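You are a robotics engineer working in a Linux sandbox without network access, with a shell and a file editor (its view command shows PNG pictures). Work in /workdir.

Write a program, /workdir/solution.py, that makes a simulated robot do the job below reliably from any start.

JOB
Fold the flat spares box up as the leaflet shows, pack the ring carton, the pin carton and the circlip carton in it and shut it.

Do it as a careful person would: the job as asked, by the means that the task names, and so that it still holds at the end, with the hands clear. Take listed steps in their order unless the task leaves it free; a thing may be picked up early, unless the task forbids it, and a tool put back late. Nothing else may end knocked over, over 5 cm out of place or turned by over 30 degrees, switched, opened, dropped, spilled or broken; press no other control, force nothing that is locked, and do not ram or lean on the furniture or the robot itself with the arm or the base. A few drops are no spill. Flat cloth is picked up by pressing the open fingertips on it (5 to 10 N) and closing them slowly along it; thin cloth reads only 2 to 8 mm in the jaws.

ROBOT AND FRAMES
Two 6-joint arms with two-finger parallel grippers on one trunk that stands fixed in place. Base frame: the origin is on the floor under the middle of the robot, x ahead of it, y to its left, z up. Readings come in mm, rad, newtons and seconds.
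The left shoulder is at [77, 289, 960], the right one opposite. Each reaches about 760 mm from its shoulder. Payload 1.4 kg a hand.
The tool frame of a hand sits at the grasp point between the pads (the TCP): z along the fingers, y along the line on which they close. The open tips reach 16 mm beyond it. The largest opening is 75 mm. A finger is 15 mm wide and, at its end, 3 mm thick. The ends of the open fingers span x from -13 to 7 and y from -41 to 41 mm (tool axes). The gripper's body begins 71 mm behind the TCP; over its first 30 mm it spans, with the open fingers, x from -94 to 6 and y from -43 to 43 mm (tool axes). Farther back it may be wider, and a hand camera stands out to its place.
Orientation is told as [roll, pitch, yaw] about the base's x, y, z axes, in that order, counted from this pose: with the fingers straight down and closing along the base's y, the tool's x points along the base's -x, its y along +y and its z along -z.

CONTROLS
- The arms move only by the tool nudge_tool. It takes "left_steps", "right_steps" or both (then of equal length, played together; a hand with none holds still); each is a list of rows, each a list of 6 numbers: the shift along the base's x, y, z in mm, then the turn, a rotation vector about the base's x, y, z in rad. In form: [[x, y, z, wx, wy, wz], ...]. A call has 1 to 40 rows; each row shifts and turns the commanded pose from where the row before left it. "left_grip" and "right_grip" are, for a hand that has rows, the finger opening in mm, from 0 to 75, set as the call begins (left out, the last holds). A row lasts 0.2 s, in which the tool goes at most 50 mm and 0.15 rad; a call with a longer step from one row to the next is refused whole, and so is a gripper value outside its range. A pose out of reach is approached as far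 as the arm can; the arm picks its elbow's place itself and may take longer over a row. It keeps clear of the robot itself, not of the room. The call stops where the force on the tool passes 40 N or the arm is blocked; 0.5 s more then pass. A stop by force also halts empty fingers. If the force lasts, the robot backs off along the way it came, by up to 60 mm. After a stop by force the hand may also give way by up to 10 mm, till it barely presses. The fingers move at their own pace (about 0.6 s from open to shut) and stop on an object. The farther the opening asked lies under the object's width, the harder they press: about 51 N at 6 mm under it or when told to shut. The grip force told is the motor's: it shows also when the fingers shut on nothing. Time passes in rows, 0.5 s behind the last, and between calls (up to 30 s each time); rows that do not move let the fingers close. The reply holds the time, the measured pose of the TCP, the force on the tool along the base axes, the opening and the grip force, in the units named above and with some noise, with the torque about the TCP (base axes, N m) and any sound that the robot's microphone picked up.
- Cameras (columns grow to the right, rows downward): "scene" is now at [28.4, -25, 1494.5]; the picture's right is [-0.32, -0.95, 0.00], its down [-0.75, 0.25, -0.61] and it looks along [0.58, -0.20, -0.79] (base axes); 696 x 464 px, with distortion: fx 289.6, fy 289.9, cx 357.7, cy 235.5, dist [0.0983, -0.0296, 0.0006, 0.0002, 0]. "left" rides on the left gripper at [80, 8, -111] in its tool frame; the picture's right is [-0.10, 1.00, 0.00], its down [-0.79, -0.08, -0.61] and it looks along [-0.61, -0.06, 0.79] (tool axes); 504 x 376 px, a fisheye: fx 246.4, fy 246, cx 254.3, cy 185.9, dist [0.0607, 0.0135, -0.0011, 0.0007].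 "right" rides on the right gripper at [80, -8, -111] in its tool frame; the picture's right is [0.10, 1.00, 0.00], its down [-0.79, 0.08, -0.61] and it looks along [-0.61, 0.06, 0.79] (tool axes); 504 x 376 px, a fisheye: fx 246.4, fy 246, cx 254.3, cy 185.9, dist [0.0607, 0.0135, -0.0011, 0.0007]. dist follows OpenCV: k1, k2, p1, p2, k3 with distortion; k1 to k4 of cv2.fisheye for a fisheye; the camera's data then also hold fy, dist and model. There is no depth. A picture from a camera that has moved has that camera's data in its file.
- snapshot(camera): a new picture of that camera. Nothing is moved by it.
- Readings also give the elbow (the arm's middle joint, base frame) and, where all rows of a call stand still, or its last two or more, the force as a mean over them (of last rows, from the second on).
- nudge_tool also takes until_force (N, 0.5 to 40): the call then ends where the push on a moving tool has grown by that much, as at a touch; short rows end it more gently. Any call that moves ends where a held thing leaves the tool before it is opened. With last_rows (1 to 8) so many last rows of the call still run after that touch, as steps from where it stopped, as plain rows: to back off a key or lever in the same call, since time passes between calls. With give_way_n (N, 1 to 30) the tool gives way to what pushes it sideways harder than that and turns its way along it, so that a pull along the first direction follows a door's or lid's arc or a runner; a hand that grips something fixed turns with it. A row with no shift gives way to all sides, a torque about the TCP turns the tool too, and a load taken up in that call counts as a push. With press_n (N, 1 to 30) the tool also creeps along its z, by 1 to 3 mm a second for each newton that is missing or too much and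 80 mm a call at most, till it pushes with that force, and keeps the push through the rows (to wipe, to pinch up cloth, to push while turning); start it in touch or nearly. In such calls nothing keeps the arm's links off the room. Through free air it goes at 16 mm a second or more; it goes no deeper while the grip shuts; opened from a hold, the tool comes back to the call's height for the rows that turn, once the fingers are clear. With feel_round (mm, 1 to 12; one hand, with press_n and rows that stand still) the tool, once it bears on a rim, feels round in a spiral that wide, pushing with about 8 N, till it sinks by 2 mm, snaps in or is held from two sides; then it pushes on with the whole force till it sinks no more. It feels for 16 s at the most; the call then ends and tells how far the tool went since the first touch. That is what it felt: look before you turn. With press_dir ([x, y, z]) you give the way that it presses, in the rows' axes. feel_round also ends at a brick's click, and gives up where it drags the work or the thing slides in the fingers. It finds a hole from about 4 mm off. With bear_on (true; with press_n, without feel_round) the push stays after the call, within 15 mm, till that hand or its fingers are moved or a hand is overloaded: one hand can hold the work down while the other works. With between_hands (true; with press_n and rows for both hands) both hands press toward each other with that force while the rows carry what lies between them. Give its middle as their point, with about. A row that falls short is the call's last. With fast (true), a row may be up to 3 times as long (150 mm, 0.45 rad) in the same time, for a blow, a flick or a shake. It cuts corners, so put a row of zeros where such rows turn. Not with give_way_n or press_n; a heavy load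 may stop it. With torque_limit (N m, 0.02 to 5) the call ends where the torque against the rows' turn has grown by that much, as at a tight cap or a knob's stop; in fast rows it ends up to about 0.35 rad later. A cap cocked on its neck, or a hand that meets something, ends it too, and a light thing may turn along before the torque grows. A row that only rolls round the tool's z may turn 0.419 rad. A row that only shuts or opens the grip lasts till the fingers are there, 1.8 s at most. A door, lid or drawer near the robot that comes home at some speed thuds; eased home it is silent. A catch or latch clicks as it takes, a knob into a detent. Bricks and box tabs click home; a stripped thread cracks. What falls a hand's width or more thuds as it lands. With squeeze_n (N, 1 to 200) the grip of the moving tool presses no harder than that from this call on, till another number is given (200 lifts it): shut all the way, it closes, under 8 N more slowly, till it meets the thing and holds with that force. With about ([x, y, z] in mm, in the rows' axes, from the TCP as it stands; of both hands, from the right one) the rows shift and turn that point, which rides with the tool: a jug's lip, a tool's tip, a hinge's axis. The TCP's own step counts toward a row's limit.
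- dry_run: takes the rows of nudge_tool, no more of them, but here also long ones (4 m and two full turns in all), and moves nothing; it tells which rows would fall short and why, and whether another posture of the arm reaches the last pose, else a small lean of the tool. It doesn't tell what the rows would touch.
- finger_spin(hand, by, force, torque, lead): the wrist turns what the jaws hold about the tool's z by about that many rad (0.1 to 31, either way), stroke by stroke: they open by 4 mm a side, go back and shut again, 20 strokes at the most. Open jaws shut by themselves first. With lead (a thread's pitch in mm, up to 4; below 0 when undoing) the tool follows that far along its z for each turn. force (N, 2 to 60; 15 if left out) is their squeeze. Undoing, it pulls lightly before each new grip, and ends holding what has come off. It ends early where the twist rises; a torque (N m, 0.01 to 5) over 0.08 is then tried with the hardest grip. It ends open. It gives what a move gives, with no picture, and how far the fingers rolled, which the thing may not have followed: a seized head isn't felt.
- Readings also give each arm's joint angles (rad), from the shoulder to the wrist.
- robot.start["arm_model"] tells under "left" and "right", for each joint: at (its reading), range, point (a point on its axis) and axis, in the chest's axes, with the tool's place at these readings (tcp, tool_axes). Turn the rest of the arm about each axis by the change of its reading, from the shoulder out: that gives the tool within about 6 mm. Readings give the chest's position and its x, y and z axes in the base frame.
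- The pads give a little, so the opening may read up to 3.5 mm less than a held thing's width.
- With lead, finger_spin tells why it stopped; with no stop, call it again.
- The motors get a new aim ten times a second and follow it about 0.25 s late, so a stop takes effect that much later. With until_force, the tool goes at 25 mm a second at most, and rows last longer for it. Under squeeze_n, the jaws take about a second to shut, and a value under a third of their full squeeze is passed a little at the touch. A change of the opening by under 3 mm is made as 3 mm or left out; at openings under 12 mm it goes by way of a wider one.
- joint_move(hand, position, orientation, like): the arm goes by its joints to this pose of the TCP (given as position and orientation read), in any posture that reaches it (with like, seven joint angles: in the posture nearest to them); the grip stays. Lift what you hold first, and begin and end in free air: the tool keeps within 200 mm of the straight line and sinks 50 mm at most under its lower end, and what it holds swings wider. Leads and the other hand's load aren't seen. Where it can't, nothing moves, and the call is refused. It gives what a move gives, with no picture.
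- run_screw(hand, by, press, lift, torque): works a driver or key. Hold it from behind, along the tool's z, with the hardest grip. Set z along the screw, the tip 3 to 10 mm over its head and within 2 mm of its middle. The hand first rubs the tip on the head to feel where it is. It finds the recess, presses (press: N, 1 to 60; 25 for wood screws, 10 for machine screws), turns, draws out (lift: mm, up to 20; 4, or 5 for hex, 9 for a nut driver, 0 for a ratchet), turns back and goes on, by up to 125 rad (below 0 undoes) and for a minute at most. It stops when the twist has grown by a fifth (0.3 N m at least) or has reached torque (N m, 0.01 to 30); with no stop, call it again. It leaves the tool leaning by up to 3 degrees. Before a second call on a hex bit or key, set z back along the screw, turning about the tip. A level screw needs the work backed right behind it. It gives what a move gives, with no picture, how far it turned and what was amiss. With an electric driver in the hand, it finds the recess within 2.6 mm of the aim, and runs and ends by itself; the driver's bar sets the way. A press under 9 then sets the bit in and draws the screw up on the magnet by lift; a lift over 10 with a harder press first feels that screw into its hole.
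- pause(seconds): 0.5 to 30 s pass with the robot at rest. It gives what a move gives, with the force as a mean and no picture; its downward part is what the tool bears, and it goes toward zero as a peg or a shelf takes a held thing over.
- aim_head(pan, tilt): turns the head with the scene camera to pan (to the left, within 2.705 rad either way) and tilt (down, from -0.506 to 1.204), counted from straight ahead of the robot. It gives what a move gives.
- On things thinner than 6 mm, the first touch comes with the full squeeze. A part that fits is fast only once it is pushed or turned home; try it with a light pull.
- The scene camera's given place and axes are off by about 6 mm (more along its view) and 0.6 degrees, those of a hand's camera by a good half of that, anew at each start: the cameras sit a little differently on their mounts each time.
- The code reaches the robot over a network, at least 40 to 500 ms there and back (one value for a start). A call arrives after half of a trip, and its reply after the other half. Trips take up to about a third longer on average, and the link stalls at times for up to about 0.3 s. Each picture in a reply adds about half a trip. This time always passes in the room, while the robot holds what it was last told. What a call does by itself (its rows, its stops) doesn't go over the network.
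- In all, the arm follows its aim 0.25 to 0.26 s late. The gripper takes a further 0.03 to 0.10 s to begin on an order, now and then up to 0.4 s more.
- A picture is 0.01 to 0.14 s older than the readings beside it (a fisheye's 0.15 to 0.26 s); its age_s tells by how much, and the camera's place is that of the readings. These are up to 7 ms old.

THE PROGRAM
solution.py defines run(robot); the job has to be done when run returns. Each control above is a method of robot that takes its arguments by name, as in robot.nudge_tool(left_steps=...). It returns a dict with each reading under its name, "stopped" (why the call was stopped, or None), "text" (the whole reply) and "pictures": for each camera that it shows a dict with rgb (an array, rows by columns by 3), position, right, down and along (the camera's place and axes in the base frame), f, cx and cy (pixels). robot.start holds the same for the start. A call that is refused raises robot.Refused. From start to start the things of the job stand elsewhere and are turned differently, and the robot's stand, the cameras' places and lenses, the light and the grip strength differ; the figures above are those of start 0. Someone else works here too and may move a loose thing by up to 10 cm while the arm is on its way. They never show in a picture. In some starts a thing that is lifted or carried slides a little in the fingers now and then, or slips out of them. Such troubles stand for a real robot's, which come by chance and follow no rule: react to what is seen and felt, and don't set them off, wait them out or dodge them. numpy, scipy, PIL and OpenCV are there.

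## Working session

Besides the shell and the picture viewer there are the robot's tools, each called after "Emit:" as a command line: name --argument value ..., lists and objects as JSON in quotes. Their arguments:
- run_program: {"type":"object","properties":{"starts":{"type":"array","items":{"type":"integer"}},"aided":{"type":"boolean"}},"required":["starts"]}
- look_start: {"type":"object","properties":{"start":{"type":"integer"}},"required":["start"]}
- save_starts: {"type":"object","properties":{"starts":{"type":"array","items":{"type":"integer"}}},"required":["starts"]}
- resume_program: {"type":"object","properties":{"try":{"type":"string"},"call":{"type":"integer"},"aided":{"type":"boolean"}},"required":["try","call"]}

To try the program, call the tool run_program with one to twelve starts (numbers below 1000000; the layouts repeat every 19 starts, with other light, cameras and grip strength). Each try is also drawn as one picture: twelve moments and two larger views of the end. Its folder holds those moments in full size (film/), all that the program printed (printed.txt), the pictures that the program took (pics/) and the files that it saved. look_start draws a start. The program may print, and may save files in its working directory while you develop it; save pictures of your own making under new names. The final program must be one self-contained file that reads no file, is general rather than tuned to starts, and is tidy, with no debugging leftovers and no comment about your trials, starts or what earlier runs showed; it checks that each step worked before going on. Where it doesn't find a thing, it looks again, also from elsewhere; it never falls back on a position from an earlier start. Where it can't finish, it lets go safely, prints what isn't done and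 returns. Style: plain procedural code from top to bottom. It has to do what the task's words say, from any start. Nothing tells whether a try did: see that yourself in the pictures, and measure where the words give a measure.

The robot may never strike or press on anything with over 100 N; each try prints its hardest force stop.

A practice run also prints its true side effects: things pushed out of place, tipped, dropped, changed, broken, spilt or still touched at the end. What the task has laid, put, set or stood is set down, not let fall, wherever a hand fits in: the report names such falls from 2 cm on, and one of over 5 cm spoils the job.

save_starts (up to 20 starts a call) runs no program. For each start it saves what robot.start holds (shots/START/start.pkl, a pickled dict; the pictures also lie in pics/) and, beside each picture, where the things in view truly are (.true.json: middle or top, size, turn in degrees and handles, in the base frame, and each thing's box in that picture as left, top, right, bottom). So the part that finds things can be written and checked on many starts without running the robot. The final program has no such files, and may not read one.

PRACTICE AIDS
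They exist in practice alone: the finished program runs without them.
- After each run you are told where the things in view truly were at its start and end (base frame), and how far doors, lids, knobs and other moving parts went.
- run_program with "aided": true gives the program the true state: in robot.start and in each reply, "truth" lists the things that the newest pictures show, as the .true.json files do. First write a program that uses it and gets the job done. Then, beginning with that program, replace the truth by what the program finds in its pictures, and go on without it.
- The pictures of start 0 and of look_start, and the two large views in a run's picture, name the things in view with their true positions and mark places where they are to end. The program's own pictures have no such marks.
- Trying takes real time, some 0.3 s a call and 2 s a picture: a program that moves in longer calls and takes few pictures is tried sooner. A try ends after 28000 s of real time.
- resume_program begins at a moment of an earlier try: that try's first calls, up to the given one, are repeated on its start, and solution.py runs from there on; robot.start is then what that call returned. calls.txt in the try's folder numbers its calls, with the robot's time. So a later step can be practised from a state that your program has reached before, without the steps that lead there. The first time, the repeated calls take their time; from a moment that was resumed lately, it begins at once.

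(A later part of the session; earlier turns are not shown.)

```bash
cd /workdir && ./p 074_start5 170 | sed -n '22,75p'; ./p 074_start0 170 | sed -n '48,200p' | grep -E '>>|!!|---|MISS' | cut -c1-150
```

```text
       pushed 99% 3.2 N  s+ 79
 108 l 72/72 88/91 68/76 box 368 74 y40 (+9 -0 +0) s+ 43
 108 >> stroke side+: l 0.1/0.5 at [145.   0.] z [-23. -24. -94.] hold [-32.  40.] [0. 0. 0.] var 0.0 1s
 110 l 86/86 box 368 74 y40 (+9 -0 +0)
       pushed 97% 4.2 N  s+ 135
 123 l 94/97 92/97 94/107 box 368 74 y40 (+10 +0 +0) s+ 80
--- fold_ears at call 123, clock 236
 123 >> stroke front ear-: r 0.6/1.1 at [-141. -114.] z [ 52.   0. -86.] hold [32.  0.] [   0.   -0. -100.] var 0.0 1s
 129 r 66/68 box 368 74 y40 (+10 +0 +0)
       pushed 99% 0.5 N  s- 76 fe- 124
 140 r 60/60 46/47 23/24 box 368 74 y40 (+9 +0 +0) fe- 71
 140 >> stroke front ear+: l 2.6/3.3 at [ 141. -114.] z [-34. -39. -86.] hold [-64. -20.] [ 20.   3. -98.] var 0.0 1s
 146 l 89/91 box 368 74 y40 (+10 -0 +0)
       pushed 100% 0.4 N  s+ 85 fe+ 128
 158 l 77/82 73/79 21/25 box 368 74 y40 (+9 -0 +0) s+ 80 fe+ 74
 158 >> slide l at [ 99.8 -30.   24. ] from [377.  74.  40.] to [380.   0. 142.]
 162 l 79/92 box 368 74 y40 (+9 +1 +0)
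   [167] stopped in row 4 (left hand): the held thing left the tool; the commanded pose is now the measured one
 171 l 87/95 box 408 37 y131 (+16 +5 +0)
 171 >> stroke back ear-: r 0.9/1.4 at [-141.  114.] z [ 41. -32. -86.] hold [ 32. -20.] [   0.   -0. -100.] var 0.0 14s
 175 r 89/100 box 408 37 y131 (+14 +3 +0)
       pushed 99% 0.4 N  s- 85 be- 128
 188 r 80/82 66/67 102/112 box 408 37 y131 (+12 +1 +0) s- 68 be- 31/27
 188 >> stroke back ear-: r 1.0/1.6 at [-141.  114.] z [ 29. -43. -86.] hold [ 32. -20.] [-21.  20. -96.] var 0.7 1s
 193 r 96/100 box 408 37 y131 (+12 +1 +0)
       pushed 100% 0.9 N  s- 78 be- 152
 204 r 63/69 136/145 83/93 box 408 37 y131 (+10 +1 +0) s- 72 be- 88
 204 >> stroke back ear+: l 2.5/3.0 at [141. 114.] z [-54.  44. -72.] hold [-32.  20.] [ 25. -19. -95.] var 0.0 1s
 212 l 119/166 54/65 94/102 box 408 37 y131 (+10 +1 +0)
       pushed 100% 1.4 N  s+ 76 be+ 120
 224 l 123/140 68/79 89/94 box 408 37 y131 (+9 +2 +0) be+ 70
 224 >> stroke side-: r 0.1/0.5 at [-145.   30.] z [  0. -24. -97.] hold [ 32. -20.] [   0.   -0. -100.] var 0.0 1s
 230 r 69/70 box 408 37 y131 (+11 +2 +0)
       pushed 100% 1.5 N  s- 92
 237 r 70/72 70/80 111/111 box 408 37 y131 (+10 +2 +0) s- 82/79
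--- raise_front at call 237, clock 522
 237 >> lift inner: l 0.8/2.0 at [   0. -171.] z [-45.   9. -89.] hold [-32.  20.] [ 59.  -0. -81.] var 0.0 1s
 243 l 64/83 box 408 37 y131 (+11 +2 +0)
       pushed 100% 6.6 N  fr 25 rim 12 in 11
 257 l 46/67 93/135 131/134 box 408 37 y131 (+10 +2 +0) fr 8 rim 0 in 0
 257 >> lift inner: l 1.0/2.0 at [  15. -171.] z [-45.  14. -88.] hold [-32.  20.] [ 25. -19. -95.] var 0.0 1s
 262 l 105/116 box 408 37 y131 (+10 +2 +0)
       pushed 99% 1.8 N  s- 74 fe- 77 fe+ 78 fr 55 rim 8 in 7
 276 l 102/110 61/78 108/113 box 408 37 y131 (+9 +3 +0) fe- 71 fe+ 74 fr 28 rim 1 in 1
--- lock_front at call 276, clock 604
 276 >> slide l at [-101.2    0.    24. ] from [417.  40. 131.] to [395.   0.  15.]
 282 l 43/75 44/44 99/106 box 408 37 y131 (+9 +2 +1)
 288 !! the box did not follow the hand  s- 92 fr 0
 296 A 209/216 box 393 9 y17 (+8 +0 +1)
 296 >> roll inner: r 0.3/2.4 at 0 z [ 38.  -0. -92.] hold [32. 40.] [ 10. -17. -98.] var 0.7 1s
 302 r 60/65 65/67 128/143 box 393 9 y17 (+8 +1 +1) s- 82 fr 8
       pushed 100% 4.6 N 
 320 !! the inner wall was not caught  fr 5
 330 A 211/215 box 393 10 y18 (+7 -0 -0)
 232 >> stroke back ear-: l 1.1/2.4 at [-141.  114.] z [ 67.   4. -74.] hold [  0. -40.] [ 11.  17. -98.] var 1.4 0s
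 250 >> slide l at [-100.1  -30.    24. ] from [465.  75. -15.] to [440.  90.   8.]
 263 >> stroke back ear+: l 2.0/2.7 at [141. 114.] z [ -4. -69. -72.] hold [-64. -20.] [ 16.  12. -98.] var 0.0 2s
--- raise_front at call 283, clock 693
 283 >> lift inner: r 0.5/1.1 at [ -15. -171.] z [  0.  10. -99.] hold [-32.  20.] [ 16. -12. -98.] var 0.0 1s
 304 >> lift inner: r 0.9/1.2 at [ -15. -171.] z [ 16.  15. -98.] hold [-32.  20.] [0. 0. 0.] var 0.0 1s
--- lock_front at call 321, clock 776
 321 >> roll inner: r 0.1/1.5 at 0 z [ 26.   0. -97.] hold [ 0. 40.] [ 13. -66. -74.] var 0.0 1s
--- square_back_ears at call 368, clock 887
 368 >> stroke back ear+: l 0.1/3.5 at [141. 110.] z [ 11. -22. -97.] hold [-64. -20.] [ 45.   5. -89.] var 0.0 1s
--- raise_back at call 384, clock 923
 384 >> lift flap: l 0.5/1.0 at [-40. 292.] z [  0. -10. -99.] hold [-32. -20.] [ 15.  13. -98.] var 0.0 1s
 402 >> grip lid: l 0.3/3.4 at [-40 234] z [ -0. -62. -79.] hold [-64.  20.] [  0.  41. -91.] var 0.0 1s
--- fold_wings at call 418, clock 1003
 418 >> slide l at [-50. -68.  24.] from [436.  91.   7.] to [470.  90.  45.]
 430 >> grip wing-: l 1.0/1.5 at [-122  220] z [ -0. -58. -82.] hold [-50. -68.] [ 34.   0. -94.] var 0.0 2s
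 452 >> grip wing+: l 0.2/0.2 at [122 220] z [ -0. -58. -81.] hold [-50. -68.] [0. 0. 0.] var 0.0 0s
 470 >> grip flap: l 0.6/0.7 at [ 20 272] z [ 26. -69. -67.] hold [-50. -68.] [0. 0. 0.] var 0.0 0s
--- pack_cartons at call 485, clock 1175
 485 >> pack lid: r 0.0/0.4 at [-48.   4.   2.] z [ 34. -11. -93.] hold [0, 0] [ -0.   0. 100.] var 0.0 0s
 511 >> slide l at [-50. -68.  24.] from [475.  97.  45.] to [440.  60.  -0.]
 522 >> pack lid: r 0.0/1.0 at [56.  4.  2.] z [ 54.  18. -82.] hold [0, 0] [ -0.   0. 100.] var 0.0 1s
 547 >> pack lid: r 0.0/1.8 at [16.  4.  2.] z [  2.  36. -93.] hold [0, 0] [  0.  -0. 100.] var 0.0 0s
--- shut_box at call 571, clock 1348
 571 >> shut flap: l 0.1/1.2 at 0.0 z [ 17.   0. -98.] hold [-50. -69.] [ -0.  62. -79.] var 0.0 0s
 617 !! the box does not look as it should 
--- end at call 625, clock 1449
```

```bash
cd /workdir && wc -l src/*.py && cat src/a_base.py src/b_state.py src/e_motion.py
```

```text
   303 src/a_base.py
   217 src/b_state.py
   258 src/c_vision.py
   150 src/d_things.py
   196 src/e_motion.py
   205 src/f_clear.py
   134 src/g_survey.py
   166 src/h_hold.py
   268 src/i_fold.py
   172 src/j_slide.py
   221 src/k_walls.py
   185 src/l_lid.py
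   155 src/m_pack.py
   193 src/n_shut.py
    89 src/z_dev.py
  2912 total
"""Folds a flat mailer box, packs three cartons in it and shuts it.

Lengths are in mm and angles in rad unless a name says otherwise. A pose is a
pair (position, rotation matrix) in the robot's base frame. The box frame has
its origin in the middle of the floor panel, u along the creases of the front
and back walls, v toward the lid and w up.
"""
from types import SimpleNamespace

import cv2
import numpy as np
from scipy.spatial.transform import Rotation

HANDS = ("left", "right")
OTHER = {"left": "right", "right": "left"}
EX, EY, EZ = np.eye(3)
DOWN = np.diag([-1.0, 1.0, -1.0])
DEG = np.pi / 180


class Failed(Exception):
    """A step of the job could not be done."""


# ---------------------------------------------------------------- geometry

def unit(v):
    v = np.asarray(v, float)
    return v / np.maximum(np.linalg.norm(v, axis=-1, keepdims=True), 1e-12)


def turn(rotvec):
    return Rotation.from_rotvec(rotvec).as_matrix()


def turn_between(start, end):
    return Rotation.from_matrix(end @ np.swapaxes(start, -1, -2)).as_rotvec()


def spin(axis, angle):
    """Rotation matrices about base axis 0, 1 or 2."""
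    angle = np.asarray(angle, float)
    i, j = (axis + 1) % 3, (axis + 2) % 3
    m = np.zeros(angle.shape + (3, 3))
    m[..., axis, axis] = 1
    m[..., i, i] = m[..., j, j] = np.cos(angle)
    m[..., j, i] = np.sin(angle)
    m[..., i, j] = -np.sin(angle)
    return m


def place(pose, points):
    return np.asarray(points, float) @ pose[1].T + pose[0]


def local(pose, points):
    return (np.asarray(points, float) - pose[0]) @ pose[1]


def turned(rot, points):
    return np.einsum("...ij,nj->...ni", rot, points)


def heading_of(way):
    return np.arctan2(way[1], way[0])


def between(table, at):
    """Rows of a table at fractional indices."""
    return np.stack([np.interp(at, np.arange(len(table)), column) for column in table.T], -1)


def wrap(angle):
    return (angle + np.pi) % (2 * np.pi) - np.pi


def project(lens, pose, points):
    """Pixels of base-frame points for a camera at pose."""
    q = local(pose, points)
    d = lens["dist"]
    if lens["model"] == "fisheye":
        r = np.hypot(q[..., 0], q[..., 1])
        angle = np.minimum(np.arctan2(r, q[..., 2]), 1.9)
        t = angle ** 2
        scale = angle * (1 + t * (d[0] + t * (d[1] + t * (d[2] + t * d[3])))) / np.maximum(r, 1e-9)
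        x, y = q[..., 0] * scale, q[..., 1] * scale
    else:
        depth = np.maximum(q[..., 2], 1.0)
        a, b = q[..., 0] / depth, q[..., 1] / depth
        t = np.minimum(a * a + b * b, 3.0)
        k = 1 + t * (d[0] + t * (d[1] + t * d[4]))
        x = a * k + 2 * d[2] * a * b + d[3] * (t + 2 * a * a)
        y = b * k + 2 * d[3] * a * b + d[2] * (t + 2 * b * b)
    return np.stack([lens["f"] * x + lens["cx"], lens["fy"] * y + lens["cy"]], -1)


def told_pose(picture):
    u, _, vt = np.linalg.svd(np.array([picture[k] for k in ("right", "down", "along")], float).T)
    return np.array(picture["position"], float), u @ vt


# ---------------------------------------------------------------- the arms

ARM_BASE = {"left": np.array([60.0, 300.0, 960.0]), "right": np.array([60.0, -300.0, 960.0])}
SHOULDER, UPPER_ARM, WRIST_DROP = 20.0, 264.0, 74.0
FOREARM = np.array([245.0, 0.0, 60.0])
WRIST_IN_TOOL = np.array([-44.0, 0.0, -166.3])
JOINT_LOW = np.array([-2.5, -1.536, 0.035, -1.536, -1.536, -2.059])
JOINT_HIGH = np.array([2.5, 2.059, 3.054, 1.536, 1.536, 2.059])
LINK_MASS = np.array([1.3, 0.95, 0.45, 0.4, 0.75])


def chain(hand, q):
    """Tool position and rotation, and a point on and the axis of each joint."""
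    q = np.asarray(q, float)
    yaw = spin(2, q[..., 0])
    fore = q[..., 1] + q[..., 2] - np.pi / 2
    pitch = yaw @ spin(1, fore + q[..., 3] - np.pi / 2)
    side = pitch @ spin(0, q[..., 4])
    rot = side @ spin(2, q[..., 5]) @ DOWN
    shoulder = ARM_BASE[hand] + yaw[..., 0] * SHOULDER
    elbow = shoulder + (yaw @ spin(1, q[..., 1]))[..., 2] * UPPER_ARM
    knuckle = elbow + yaw @ spin(1, fore) @ FOREARM
    wrist = knuckle - pitch[..., 2] * WRIST_DROP
    points = np.stack([ARM_BASE[hand] + 0 * wrist, shoulder, elbow, knuckle, wrist, wrist], -2)
    axes = np.stack([yaw[..., 2], yaw[..., 1], yaw[..., 1], yaw[..., 1], pitch[..., 0], side[..., 2]], -2)
    return wrist - rot @ WRIST_IN_TOOL, rot, points, axes


def solve_joints(hand, position, rot):
    """Joint angles for tool poses, and how far (rad) they stay inside their ranges."""
    wrist = position + rot @ WRIST_IN_TOOL - ARM_BASE[hand]
    q0 = np.arctan2(wrist[..., 1], wrist[..., 0])
    m = spin(2, -q0) @ rot @ DOWN
    q4 = -np.arcsin(np.clip(m[..., 1, 2], -1, 1))
    pitch = np.arctan2(m[..., 0, 2], m[..., 2, 2])
    q5 = np.arctan2(m[..., 1, 0], m[..., 1, 1])
    r = np.hypot(wrist[..., 0], wrist[..., 1]) - SHOULDER + WRIST_DROP * np.sin(pitch)
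    z = wrist[..., 2] + WRIST_DROP * np.cos(pitch)
    fore = np.linalg.norm(FOREARM)
    cos_bend = (r * r + z * z - UPPER_ARM ** 2 - fore ** 2) / (2 * UPPER_ARM * fore)
    bend = np.arccos(np.clip(cos_bend, -1, 1))
    q1 = np.arctan2(r, z) - np.arctan2(fore * np.sin(bend), UPPER_ARM + fore * np.cos(bend))
    q2 = bend + np.arctan2(FOREARM[2], FOREARM[0])
    q = np.stack([q0, q1, q2, pitch - q1 - q2 + np.pi, q4, q5], -1)
    room = np.minimum(q - JOINT_LOW, JOINT_HIGH - q).min(-1)
    return q, np.minimum(room, bend - 0.2 - np.maximum(cos_bend - 1, 0) * 3)


def gravity_load(hand, q):
    """Rough torque (N m) of the arm's weight about each joint."""
    tool, _, points, axes = chain(hand, q)
    ends = np.concatenate([points[..., 1:5, :], (0.75 * points[..., 5, :] + 0.25 * tool)[..., None, :],
                           (0.45 * points[..., 5, :] + 0.55 * tool)[..., None, :]], -2)
    middles = (ends[..., :-1, :] + ends[..., 1:, :]) / 2
    lever = middles[..., None, :, :] - points[..., :, None, :]
    carried = np.arange(1, 6)[None, :] >= np.arange(6)[:, None]
    moment = (lever * (carried * LINK_MASS)[..., None]).sum(-2)
    return -9.81e-3 * (moment[..., 1] * axes[..., 0] - moment[..., 0] * axes[..., 1])


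def twist_matrix(points, axes, at):
    """Shift and turn of the point at for a unit turn about each axis."""
    return np.vstack([np.cross(axes, at - points).T, axes.T])


# The hand, in tool axes. A finger is a claw: rows give z, its x from and to, and its thickness.
FINGER = np.array([[16, -5, 6, 2.5], [8, -11, 6.7, 3.5], [0, -18, 7.3, 6], [-10, -27, 8, 8.5], [-22, -37, 9, 12],
                   [-40, -55, 10.5, 19], [-50, -75, 11.5, 24], [-62, -94, 12, 25]])
TIP = np.array([0.5, 0.0, 16.0])


def finger_points(opening, side):
    z = np.array([16, 12, 8, 4, 0, -5, -10, -16, -22, -28, -34, -40, -45, -50, -56, -62.0])
    back, front, thick = (np.interp(-z, -FINGER[:, 0], FINGER[:, k]) for k in (1, 2, 3))
    return np.array([[x, side * (opening / 2 + y), z[i]] for i in range(len(z))
                     for x in np.linspace(back[i], front[i], 2 + int((front[i] - back[i]) / 25))
                     for y in (0, thick[i])])


def grid_points(xs, ys, zs):
    return np.stack(np.meshgrid(xs, ys, zs), -1).reshape(-1, 3).astype(float)


PALM = grid_points(np.linspace(-94, 15, 5), np.linspace(-48, 48, 5), [-63, -92])
BARREL = np.array([[-44 + 32 * np.cos(a), 32 * np.sin(a), z]
                   for a in np.arange(8) * np.pi / 4 for z in (-120, -160, -195)])
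CAMERA_BODY = np.vstack([grid_points([68, 108], [-25, 25], [-102, -142]), grid_points([15, 40], [-6, 6], [-120])])


def hand_parts(opening):
    return [finger_points(opening, 1), finger_points(opening, -1), PALM, BARREL, CAMERA_BODY]


# ---------------------------------------------------------------- the box

HALF_CARD = 1.5
WALL_U, WALL_V, WALL_H = 96.5, 71.5, 48.1


def mirrored(half):
    return half + [(-u, v) for u, v in half[::-1]]


def box_panels():
    """Name, parent, a point of its crease, the way it extends from there, and its flat outline."""
    panels = [("floor", None, (0, 0), (0, 0), mirrored([(96.5, -71.5), (96.5, 71.5)]))]
    for s, tag in ((-1, "-"), (1, "+")):
        side = [(96.5, -68.3), (144.6, -68.3), (144.6, 68.3), (96.5, 68.3)]
        front = [(99.8, -68.3), (99.8, -126.8), (132, -126.8), (142.7, -107), (142.7, -68.3)]
        back = [(99.8, 68.3), (142.4, 68.3), (142.4, 105), (132.2, 124), (99.8, 124)]
        panels += [("side" + tag, "floor", (s * 96.5, 0), (s, 0), [(s * u, v) for u, v in side]),
                   ("front ear" + tag, "side" + tag, (0, -68.3), (0, -1), [(s * u, v) for u, v in front]),
                   ("back ear" + tag, "side" + tag, (0, 68.3), (0, 1), [(s * u, v) for u, v in back])]
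    panels += [("front", "floor", (0, -71.5), (0, -1), mirrored([(97.8, -119.6), (97.8, -71.5)])),
               ("rim", "front", (0, -119.6), (0, -1), mirrored([(94, -126.6), (94, -119.6)])),
               ("inner", "rim", (0, -126.6), (0, -1), mirrored([(91, -170.6), (94, -126.6)])),
               ("back", "floor", (0, 71.5), (0, 1), mirrored([(96, 71.5), (96, 119.6)])),
               ("lid", "back", (0, 119.6), (0, 1), mirrored([(92, 119.6), (92, 252.6)])),
               ("flap", "lid", (0, 252.6), (0, 1), mirrored([(86, 252.6), (75.5, 292)]))]
    wing = [(92, 127), (104, 130.5), (112, 138.3), (122, 152.3), (131.4, 171), (131.4, 231), (92, 245)]
    for s, tag in ((-1, "-"), (1, "+")):
        panels.append(("wing" + tag, "lid", (s * 92, 0), (s, 0), [(s * u, v) for u, v in wing]))
    names = [p[0] for p in panels]
    made = []
    for name, parent, point, way, outline in panels:
        corners = np.array(outline, float)
        ahead = np.roll(corners, -1, 0) - corners
        normals = unit(ahead[:, ::-1] * [1, -1])
        normals *= np.sign(((corners - corners.mean(0)) * normals).sum(1))[:, None]
        index = len(made)
        made.append(SimpleNamespace(
            name=name, parent=names.index(parent) if parent else -1, point=np.array([*point, 0.0]),
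            way=np.array([*way, 0.0]), axis=np.cross([*way, 0.0], EZ), corners=corners, normals=normals,
            limits=(corners * normals).sum(1),
            line=(made[names.index(parent)].line + [index]) if parent else []))
    return made


PANELS = box_panels()
INDEX = {p.name: i for i, p in enumerate(PANELS)}
TAG = {-1: "-", 1: "+"}
FRONT_PANELS = ("front", "rim", "inner", "front ear-", "front ear+")
LOCKED_PANELS = FRONT_PANELS + ("side-", "side+")
MOVED_BY = np.array([[k in p.line for k in range(1, len(PANELS))] for p in PANELS])


def panel_poses(box, folds):
    """Pose of every panel's flat coordinates; folds has the crease angle of each panel but the floor."""
    poses = [box]
    for panel, angle in zip(PANELS[1:], folds):
        rot = turn(panel.axis * angle)
        parent = poses[panel.parent]
        poses.append((place(parent, panel.point - rot @ panel.point), parent[1] @ rot))
    return poses


def outside(panel, flat_points):
    """How far points of a panel's plane lie outside its outline (below 0: inside)."""
    beyond = panel.normals @ flat_points[..., :2].reshape(-1, 2).T - panel.limits[:, None]
    return beyond.max(0).reshape(flat_points.shape[:-1])


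def panel_distance(panel, pose, points):
    q = local(pose, points)
    return np.sqrt(np.maximum(outside(panel, q), 0) ** 2 + q[..., 2] ** 2) - HALF_CARD


def ray_depths(poses, eye, points, grow=0.0):
    """For each panel, where the rays from eye meet it, as a share of the way to points."""
    depths = np.full((len(PANELS), len(points)), np.inf)
    for k, (panel, pose) in enumerate(zip(PANELS, poses)):
        start = local(pose, eye)
        way = (points - eye) @ pose[1]
        share = -start[2] / np.where(np.abs(way[:, 2]) < 1e-9, 1e-9, way[:, 2])
        hit = (share > 0) & (outside(panel, start + way * share[:, None]) < grow)
        depths[k, hit] = share[hit]
    return depths


def outline_samples(step=5.0):
    """Points on the panels' edges: panel, place, outward normal, and whether the edge is a crease."""
    rows = []
    for k, panel in enumerate(PANELS):
        for a, b, normal in zip(panel.corners, np.roll(panel.corners, -1, 0), panel.normals):
            length = np.linalg.norm(b - a)
            beyond = (a + b) / 2 + 0.5 * normal
            own = k > 0 and outside(PANELS[panel.parent], beyond) < 0
            if any(c.parent == k and outside(c, beyond) < 0 for c in PANELS) or length < 9:
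                continue
            for s in np.linspace(3, length - 3, max(2, int(length / step))):
                p = a + (b - a) * s / length
                if panel.name == "inner" and normal[1] < -0.9:
                    if min(abs(abs(p[0]) - 35.5), abs(abs(p[0]) - 68.5)) < 3:
                        continue
                    p = p - [0, 3.1 * (35.5 < abs(p[0]) < 68.5)]
                rows.append([k, *p, 0, *normal, 0, own])
    rows = np.array(rows)
    return SimpleNamespace(panel=rows[:, 0].astype(int), at=rows[:, 1:4], normal=rows[:, 4:7], crease=rows[:, 7] > 0)


EDGES = outline_samples()

# ---------------------------------------------------------------- what is known
# One Kalman filter holds the box's pose, its crease angles, the head camera's error and, for each
# arm, the errors that lie between its motors' readings and its true hand and camera.

FOLDS, HEAD = slice(6, 20), slice(20, 26)
STAND = [0, 1, 5]  # the box's x, y and yaw
JOINT_TERMS = 7
ARM_SPREAD = np.concatenate([
    [.015, .015, .015, .04, .04, .04], [.002, .002, .002, .003, .003, .003], [.008] * 6, [.008] * 6,
    [0, .001, .002, .01, .02, .02], [.002, .001, .001, .002, .002, .003], [0, 0, 0, .003, .003, .003],
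    [3, 3, 3, .006, .006, .006], [2.5, 2.5, 2.5, .005, .005, .005]]) + 1e-6
ARM = {hand: slice(26 + i * len(ARM_SPREAD), 26 + (i + 1) * len(ARM_SPREAD)) for i, hand in enumerate(HANDS)}
HOME_JOINTS = np.array([0.0, 0.5, 1.6, 0.8, 0.0, 0.0])
TABLE_GUESS = 740.0
JOINT_LAG = np.array([.007, .006, .016, .016, .014, .013])
LAG_PER_LOAD = np.array([0, .0019, 0, .003, 0, 0])
JOINT_STIFFNESS = np.array([80.0, 80.0, 80.0, 10.0, 10.0, 10.0])  # N m per rad between aim and reading
JOINT_FLEX = np.array([.0006, .0006, .0012, .008, .009, .009])     # rad per N m between reading and link


def told_tool(reply, hand):
    rot = Rotation.from_euler("xyz", reply[hand + "_orientation"]).as_matrix() @ DOWN
    return np.array(reply[hand + "_position"], float), rot


def new_job(robot):
    start = robot.start
    spread = np.concatenate([[1, 1, 15, 1e-4, 1e-4, 1e-2], [1e-3] * 14, [4, 4, 6, .008, .008, .008],
                             ARM_SPREAD, ARM_SPREAD])
    job = SimpleNamespace(robot=robot, x=np.zeros(len(spread)), cov=np.diag(spread ** 2), arms={}, reply=start,
                          cartons={}, packed={}, leaflet=(np.array([3000.0, 0, 0]), np.eye(3)), table=None,
< truncated lines 352-388 >
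...or p, now in zip(PANELS[1:], job.x[FOLDS])])


def fold(job, name):
    return job.x[FOLDS][INDEX[name] - 1]


def expect(job, name, angle, spread):
    """Tells the filter that a crease has been moved."""
    i = FOLDS.start + INDEX[name] - 1
    job.x[i] = angle
    job.cov[i, :] = job.cov[:, i] = 0
    job.cov[i, i] = spread ** 2


def crease_spreads(job):
    return np.sqrt(np.diag(job.cov)[FOLDS])


def doubt(job, creases, spread):
    """Tells the filter that creases (panel indices) may have given, but for those that the tabs have locked."""
    i = [FOLDS.start + k - 1 for k in creases if not (job.locked and PANELS[k].name in LOCKED_PANELS)]
    job.cov[i, i] += spread ** 2


def loosen(job, shift=0.0, folds=0.0):
    """Tells the filter that the box may have slid and its bent creases may have crept."""
    job.cov[STAND, STAND] += (shift * np.array([1, 1, 1 / 120])) ** 2
    doubt(job, 1 + np.flatnonzero(np.abs(job.x[FOLDS]) > 3 * DEG), folds)


def twin(job):
    """A copy of the job whose filter may be changed freely."""
    return SimpleNamespace(**{**vars(job), "x": job.x.copy(), "cov": job.cov.copy()})


def joint_terms(hand, q, way):
    """What each joint's error is made of: a constant, a wandering rest, runout, sag and play."""
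    load = gravity_load(hand, q)
    one = np.ones_like(load)
    return np.stack([one, one, np.sin(q - HOME_JOINTS), np.cos(q - HOME_JOINTS) - 1,
                     load - [0, 7, 5, 0.4, 0, 0], way * one, np.tanh(load / 0.05)], -2)


def arm_errors(job, hand):
    values = job.x[ARM[hand]].reshape(-1, 6)
    return values[:JOINT_TERMS], values[JOINT_TERMS], values[JOINT_TERMS + 1]


def true_chain(job, hand, q, way):
    joints, foot, _ = arm_errors(job, hand)
    position, rot, points, axes = chain(hand, q + (joint_terms(hand, q, way) * joints).sum(-2))
    lean = (ARM_BASE[hand] + foot[:3], turn(foot[3:]))
    return (place(lean, position - ARM_BASE[hand]), lean[1] @ rot,
            place(lean, points - ARM_BASE[hand]), axes @ lean[1].T)


def joint_lag(job, hand, q):
    """How far each joint stays behind its aim through friction."""
    return (JOINT_LAG + LAG_PER_LOAD * np.abs(gravity_load(hand, q))) * job.arms[hand].lag_scale


def joint_strain(job, hand):
    """The torque (N m) with which each joint pushes, beyond what friction explains."""
    arm = job.arms[hand]
    lag = 1.2 * joint_lag(job, hand, arm.q)
    return JOINT_STIFFNESS * (arm.aim - arm.q - np.clip(arm.aim - arm.q, -lag, lag))


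def tool_pose(job, hand):
    arm = job.arms[hand]
    return true_chain(job, hand, arm.q - JOINT_FLEX * joint_strain(job, hand), arm.way)[:2]


def tip_place(job, hand, tip=TIP):
    return place(tool_pose(job, hand), tip)


def motor_joints(job, hand, position, rot):
    """The joint readings at which the true hand has these poses, and their room to the joints' ends."""
    joints, foot, _ = arm_errors(job, hand)
    lean = (ARM_BASE[hand] + foot[:3], turn(foot[3:]))
    true, room = solve_joints(hand, local(lean, position) + ARM_BASE[hand], lean[1].T @ rot)
    q = true - joints[0]
    q = true - (joint_terms(hand, q, 0.0) * joints).sum(-2)
    slack = np.minimum(np.minimum(q - JOINT_LOW, JOINT_HIGH - q).min(-1), q[..., 2] - 0.44)
    return q, np.where(room < -0.1, room, slack)


def camera_mount(job, hand):
    mount, error = job.arms[hand].mount, arm_errors(job, hand)[2]
    return mount[0] + error[:3], turn(error[3:]) @ mount[1]


def camera_state(job, name, picture):
    """The camera's true pose, and how a change of the filter's state shifts and turns it."""
    told = told_pose(picture)
    slope = np.zeros((6, len(job.x)))
    if name == "scene":
        error = job.x[HEAD]
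        slope[:, HEAD] = np.kron(np.eye(2), told[1])
        return (place(told, error[:3]), told[1] @ turn(error[3:])), slope
    arm = job.arms[name]
    rot = told[1] @ arm.mount[1].T
    q = solve_joints(name, told[0] - rot @ arm.mount[0], rot)[0]
    position, rot, points, axes = true_chain(job, name, q, arm.way)
    mount = camera_mount(job, name)
    eye = place((position, rot), mount[0])
    twist = twist_matrix(points, axes, eye)
    foot = np.hstack([np.eye(6)[:, :3], twist_matrix(ARM_BASE[name], np.eye(3), eye)])
    slope[:, ARM[name]] = np.hstack([twist * term for term in joint_terms(name, q, arm.way)]
                                    + [foot, np.kron(np.eye(2), rot)])
    return (eye, rot @ mount[1]), slope


def absorb(job, slope, prior, change, posterior):
    """Takes into the filter what a fit found out about the quantities slope @ state."""
    gain = np.linalg.solve(prior, slope @ job.cov).T
    job.x = job.x + gain @ change
    job.cov = job.cov - gain @ (prior - posterior) @ gain.T
    job.cov = (job.cov + job.cov.T) / 2


def take_reply(job, reply):
    job.reply = reply
    job.clicks += sum(line.count("click") for line in reply["text"].splitlines() if line.startswith("heard"))
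    for hand in HANDS:
        arm = job.arms[hand]
        q = solve_joints(hand, *told_tool(reply, hand))[0]
        keep = np.exp(-np.linalg.norm(q - arm.q) ** 1.5 / 0.8)
        i = np.arange(6, 12) + ARM[hand].start
        job.x[i] *= keep
        job.cov[i, :] *= keep
        job.cov[:, i] *= keep
        job.cov[i, i] += (1 - keep ** 2) * ARM_SPREAD[6:12] ** 2
        arm.q, arm.opening = q, reply[hand + "_grip_width"]


def arm_shapes(job, hand):
    """Point clouds whose hulls cover the hand and the arm's links."""
    arm = job.arms[hand]
    position, rot, points, axes = true_chain(job, hand, arm.q, arm.way)
    ball = unit(grid_points([-1, 0, 1], [-1, 0, 1], [-1, 0, 1]))
    links = [np.concatenate([a + (b - a) * s + ball * radius for s in np.linspace(0, 1, 4)])
             for a, b, radius in ((points[0] - [0, 0, 60], points[1], 60), (points[1], points[2], 58),
                                  (points[2], points[3], 62), (points[3], points[4], 62),
                                  (points[4], points[4] + 80 * axes[4], 38))]
    return [place((position, rot), part) for part in hand_parts(arm.opening)] + links


# ---------------------------------------------------------------- moving

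ROW_SHIFT, ROW_TURN = 46.0, 0.14
MOST_LEAD = 84.0  # how far the motors' aim may lie beyond the hand before the arm counts as blocked


def lead_size(leads):
    """A lead counts for more if it is upward."""
    return np.linalg.norm(leads + 20 * EZ, axis=-1)


def lead_joints(job, hand, path):
    """Aims that make the joints follow path in spite of their friction, and the way each last went."""
    arm = job.arms[hand]
    lag = joint_lag(job, hand, path)
    play = arm_errors(job, hand)[0][5]
    before, way = arm.q + play * arm.way - JOINT_FLEX * joint_strain(job, hand), arm.way.copy()
    aims = []
    for q, dead in zip(path, lag):
        way = np.clip(way + (q - before) / 0.0015, -1, 1)
        aims.append(q + way * (dead - play))
        before = q
    return np.array(aims), way


def rows_for(hand, aims):
    """Splits each step between aims so that no row is too long. Returns the number of rows for each step."""
    position, rot = chain(hand, aims)[:2]
    shift = np.linalg.norm(np.diff(position, axis=0), axis=1)
    angle = np.linalg.norm(turn_between(rot[:-1], rot[1:]), axis=1)
    return np.maximum(np.ceil(np.maximum(shift / ROW_SHIFT, angle / ROW_TURN) * 1.04), 1).astype(int)


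def send(job, aims, grips=None, rest=0, **options):
    """Plays joint aims (the same number for each hand named). Returns why it stopped early, or None."""
    aims = {hand: np.vstack([job.arms[hand].aim, a, np.repeat(a[-1:], rest, 0)]) for hand, a in aims.items()}
    parts = np.max([rows_for(hand, a) for hand, a in aims.items()], 0)
    times = np.r_[0, np.concatenate([k + np.arange(1, n + 1) / n for k, n in enumerate(parts)])]
    for first in range(0, len(times) - 1, 40):
        call = dict(options)
        for hand in aims:
            some = between(aims[hand], times[first:first + 41])
            position, rot = chain(hand, some)[:2]
            rows = np.hstack([np.diff(position, axis=0), turn_between(rot[:-1], rot[1:])])
            call[hand + "_steps"] = rows.round(6).tolist()
            if first == 0 and grips and grips.get(hand) is not None:
                call[hand + "_grip"] = float(grips[hand])
            job.arms[hand].aim = some[-1]
        reply = job.robot.nudge_tool(**call)
        take_reply(job, reply)
        if reply["stopped"] or "out of reach" in reply["text"]:
            for hand in aims:
                job.arms[hand].aim, job.arms[hand].lost = job.arms[hand].q.copy(), 0.03
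            return reply["stopped"] or "out of reach"
    return None


def within_lead(hand, q, aims, offsets, most=MOST_LEAD):
    """The aims with as much of the offsets as keeps them near enough to the joints q."""
    shares = np.linspace(1, 0, 26)[:, None, None]
    sizes = lead_size(chain(hand, aims + shares * offsets)[0] - chain(hand, q)[0])
    return aims + shares[np.argmax((sizes < most) | (shares[..., 0] == 0), 0), 0] * offsets


def follow(job, paths, grips=None, rest=0, free=False, pushes=None, beside=None, **options):
    """Moves true hands through poses, one for each row. With free, nothing touches them at the end."""
    aims, ways, starts = dict(beside or {}), {}, {}
    for hand, (positions, rots) in paths.items():
        q, room = motor_joints(job, hand, positions, rots)
        if room.min() < -0.03:
            raise Failed(f"the {hand} hand cannot reach where it is needed")
        aims[hand], ways[hand] = lead_joints(job, hand, q)
        if pushes and hand in pushes:
            aims[hand] = within_lead(hand, q, aims[hand], push_offset(hand, q, pushes[hand]))
        aims[hand] = np.clip(aims[hand], JOINT_LOW + 0.005, JOINT_HIGH - 0.005)
        starts[hand] = np.vstack([job.arms[hand].q, q])
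    stopped = send(job, aims, grips, rest, **options)
    for hand in paths:
        job.arms[hand].way = ways[hand]
        if free and not stopped:
            learn_lag(job, hand, starts[hand])
    return stopped


def learn_lag(job, hand, path):
    """After a free move, corrects the aim that the robot is thought to hold, by where the joints came to rest."""
    arm = job.arms[hand]
    went = np.array([(path[-1] - path[k]) * arm.way for k in range(max(len(path) - 4, 0), len(path) - 1)]).max(0)
    clear = went > 0.006 + 2 * (arm.lost > 0.01) * JOINT_LAG
    lag = joint_lag(job, hand, arm.q)
    miss = (arm.aim - arm.q - arm.way * lag) * clear
    gain = arm.lost ** 2 / (arm.lost ** 2 + 0.003 ** 2)
    arm.aim = arm.aim - gain * miss
    arm.lag_scale = np.clip(arm.lag_scale + 0.08 * (1 - gain) * miss * arm.way / lag, 0.6, 1.6)
    arm.lost = np.hypot(np.sqrt(1 - gain * clear) * arm.lost, 0.0005)


def push_offset(hand, q, pushes):
    """How far beyond q the joints have to be aimed for the fingertips to press with these forces (N).

    Three more columns, if there are any, give a moment (N mm).
    """
    pushes = np.asarray(pushes, float)[..., None, :]
    position, rot, points, axes = chain(hand, q)
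    torques = (np.cross(axes, (position + rot @ TIP)[..., None, :] - points) * pushes[..., :3]).sum(-1)
    if pushes.shape[-1] > 3:
        torques = torques + (axes * pushes[..., 3:]).sum(-1)
    return torques / 1000 * (1 / JOINT_STIFFNESS + JOINT_FLEX)


def line(start, end, step=25.0, tip=TIP, rows=None):
    """Poses from start (left out) to end that move the point tip along a straight line."""
    a, b = place(start, tip), place(end, tip)
    rotvec = turn_between(start[1], end[1])
    rows = rows or int(max(np.linalg.norm(b - a) / step, np.linalg.norm(rotvec) / min(step / 220, 0.11))) + 1
    share = np.arange(1, rows + 1)[:, None] / rows
    rots = turn(share * rotvec) @ start[1]
    return a + share * (b - a) - rots @ tip, rots


def at_tip(point, rot, tip=TIP):
    return np.asarray(point, float) - rot @ tip, rot


def joined(*paths):
    return np.concatenate([p[0] for p in paths]), np.concatenate([p[1] for p in paths])


def settle(job, hand, pose, tip=TIP, within=1.2, tries=4):
    """Corrects a free hand till the point tip is where pose puts it."""
    for _ in range(tries):
        if np.linalg.norm(tip_place(job, hand, tip) - place(pose, tip)) < within:
            break
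        follow(job, {hand: line(tool_pose(job, hand), pose, tip=tip, rows=1)}, free=True)


def slide(job, hand, pose, step=25.0, grip=None, tip=TIP, free=True, **options):
    return follow(job, {hand: line(tool_pose(job, hand), pose, step, tip)}, {hand: grip}, free=free, **options)


def through(job, hand, points, rot, tip, forces=None, brace=None, **options):
    """Takes the tool's point tip through points, one for each row, while the holding hand bears the forces brace."""
    points = np.asarray(points, float)
    path = (points - rot @ tip, np.broadcast_to(rot, (len(points), 3, 3)))
    helper, beside = job.arms[OTHER[hand]], {}
    if brace is not None and helper.holds is not None:
        offsets = push_offset(OTHER[hand], helper.q, np.asarray(brace) * [-0.6, -0.6, 0])
        beside[OTHER[hand]] = within_lead(OTHER[hand], helper.q, helper.hold_aim, offsets, MOST_LEAD + 15)
    if follow(job, {hand: path}, pushes=None if forces is None else {hand: np.asarray(forces)}, beside=beside, **options):
        raise Failed(f"the {hand} hand was stopped at the box")


def wait(job, seconds):
    take_reply(job, job.robot.pause(seconds=seconds))


def shut_jaws(job, hand, squeeze):
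    """Grips with a squeeze (N). Returns the opening."""
    arm = job.arms[hand]
    arm.gripping = True
    send(job, {hand: arm.aim[None]}, {hand: 0}, rest=8, squeeze_n=squeeze)
    return arm.opening


def open_jaws(job, hand, opening):
    arm = job.arms[hand]
    for _ in range(3):
        send(job, {hand: arm.aim[None]}, {hand: opening}, rest=2, squeeze_n=200)
        if arm.opening > opening - 6:
            arm.gripping, arm.load = False, None
            return
    raise Failed(f"the {hand} hand does not open")


def tool_choices(toward, tilts, leans, twists, sift=True):
    """Rotations whose fingertips tilt toward a heading and lean across it (degrees)."""
    tilt, lean, twist = grid_points(tilts, leans, twists).T * DEG
    rots = spin(2, toward) @ spin(1, -tilt) @ spin(0, lean) @ spin(2, twist) @ DOWN
    return rots[rots[:, 2, 2] < -0.62] if sift else rots


def hand_rotation(heading, lean, lean_heading=None):
    """The fingers' tips lean toward lean_heading; upright, the camera looks toward heading."""
    lean_heading = heading if lean_heading is None else lean_heading
    return spin(2, lean_heading) @ spin(1, -np.asarray(lean)) @ spin(2, heading - np.asarray(lean_heading)) @ DOWN


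def bearing(hand, point):
    return heading_of(point[:2] - ARM_BASE[hand][:2])


def park_pose(hand):
    side = np.sign(ARM_BASE[hand][1])
    return np.array([310.0, side * 380, 1040.0]), hand_rotation(side * 0.3, 0.33)
```

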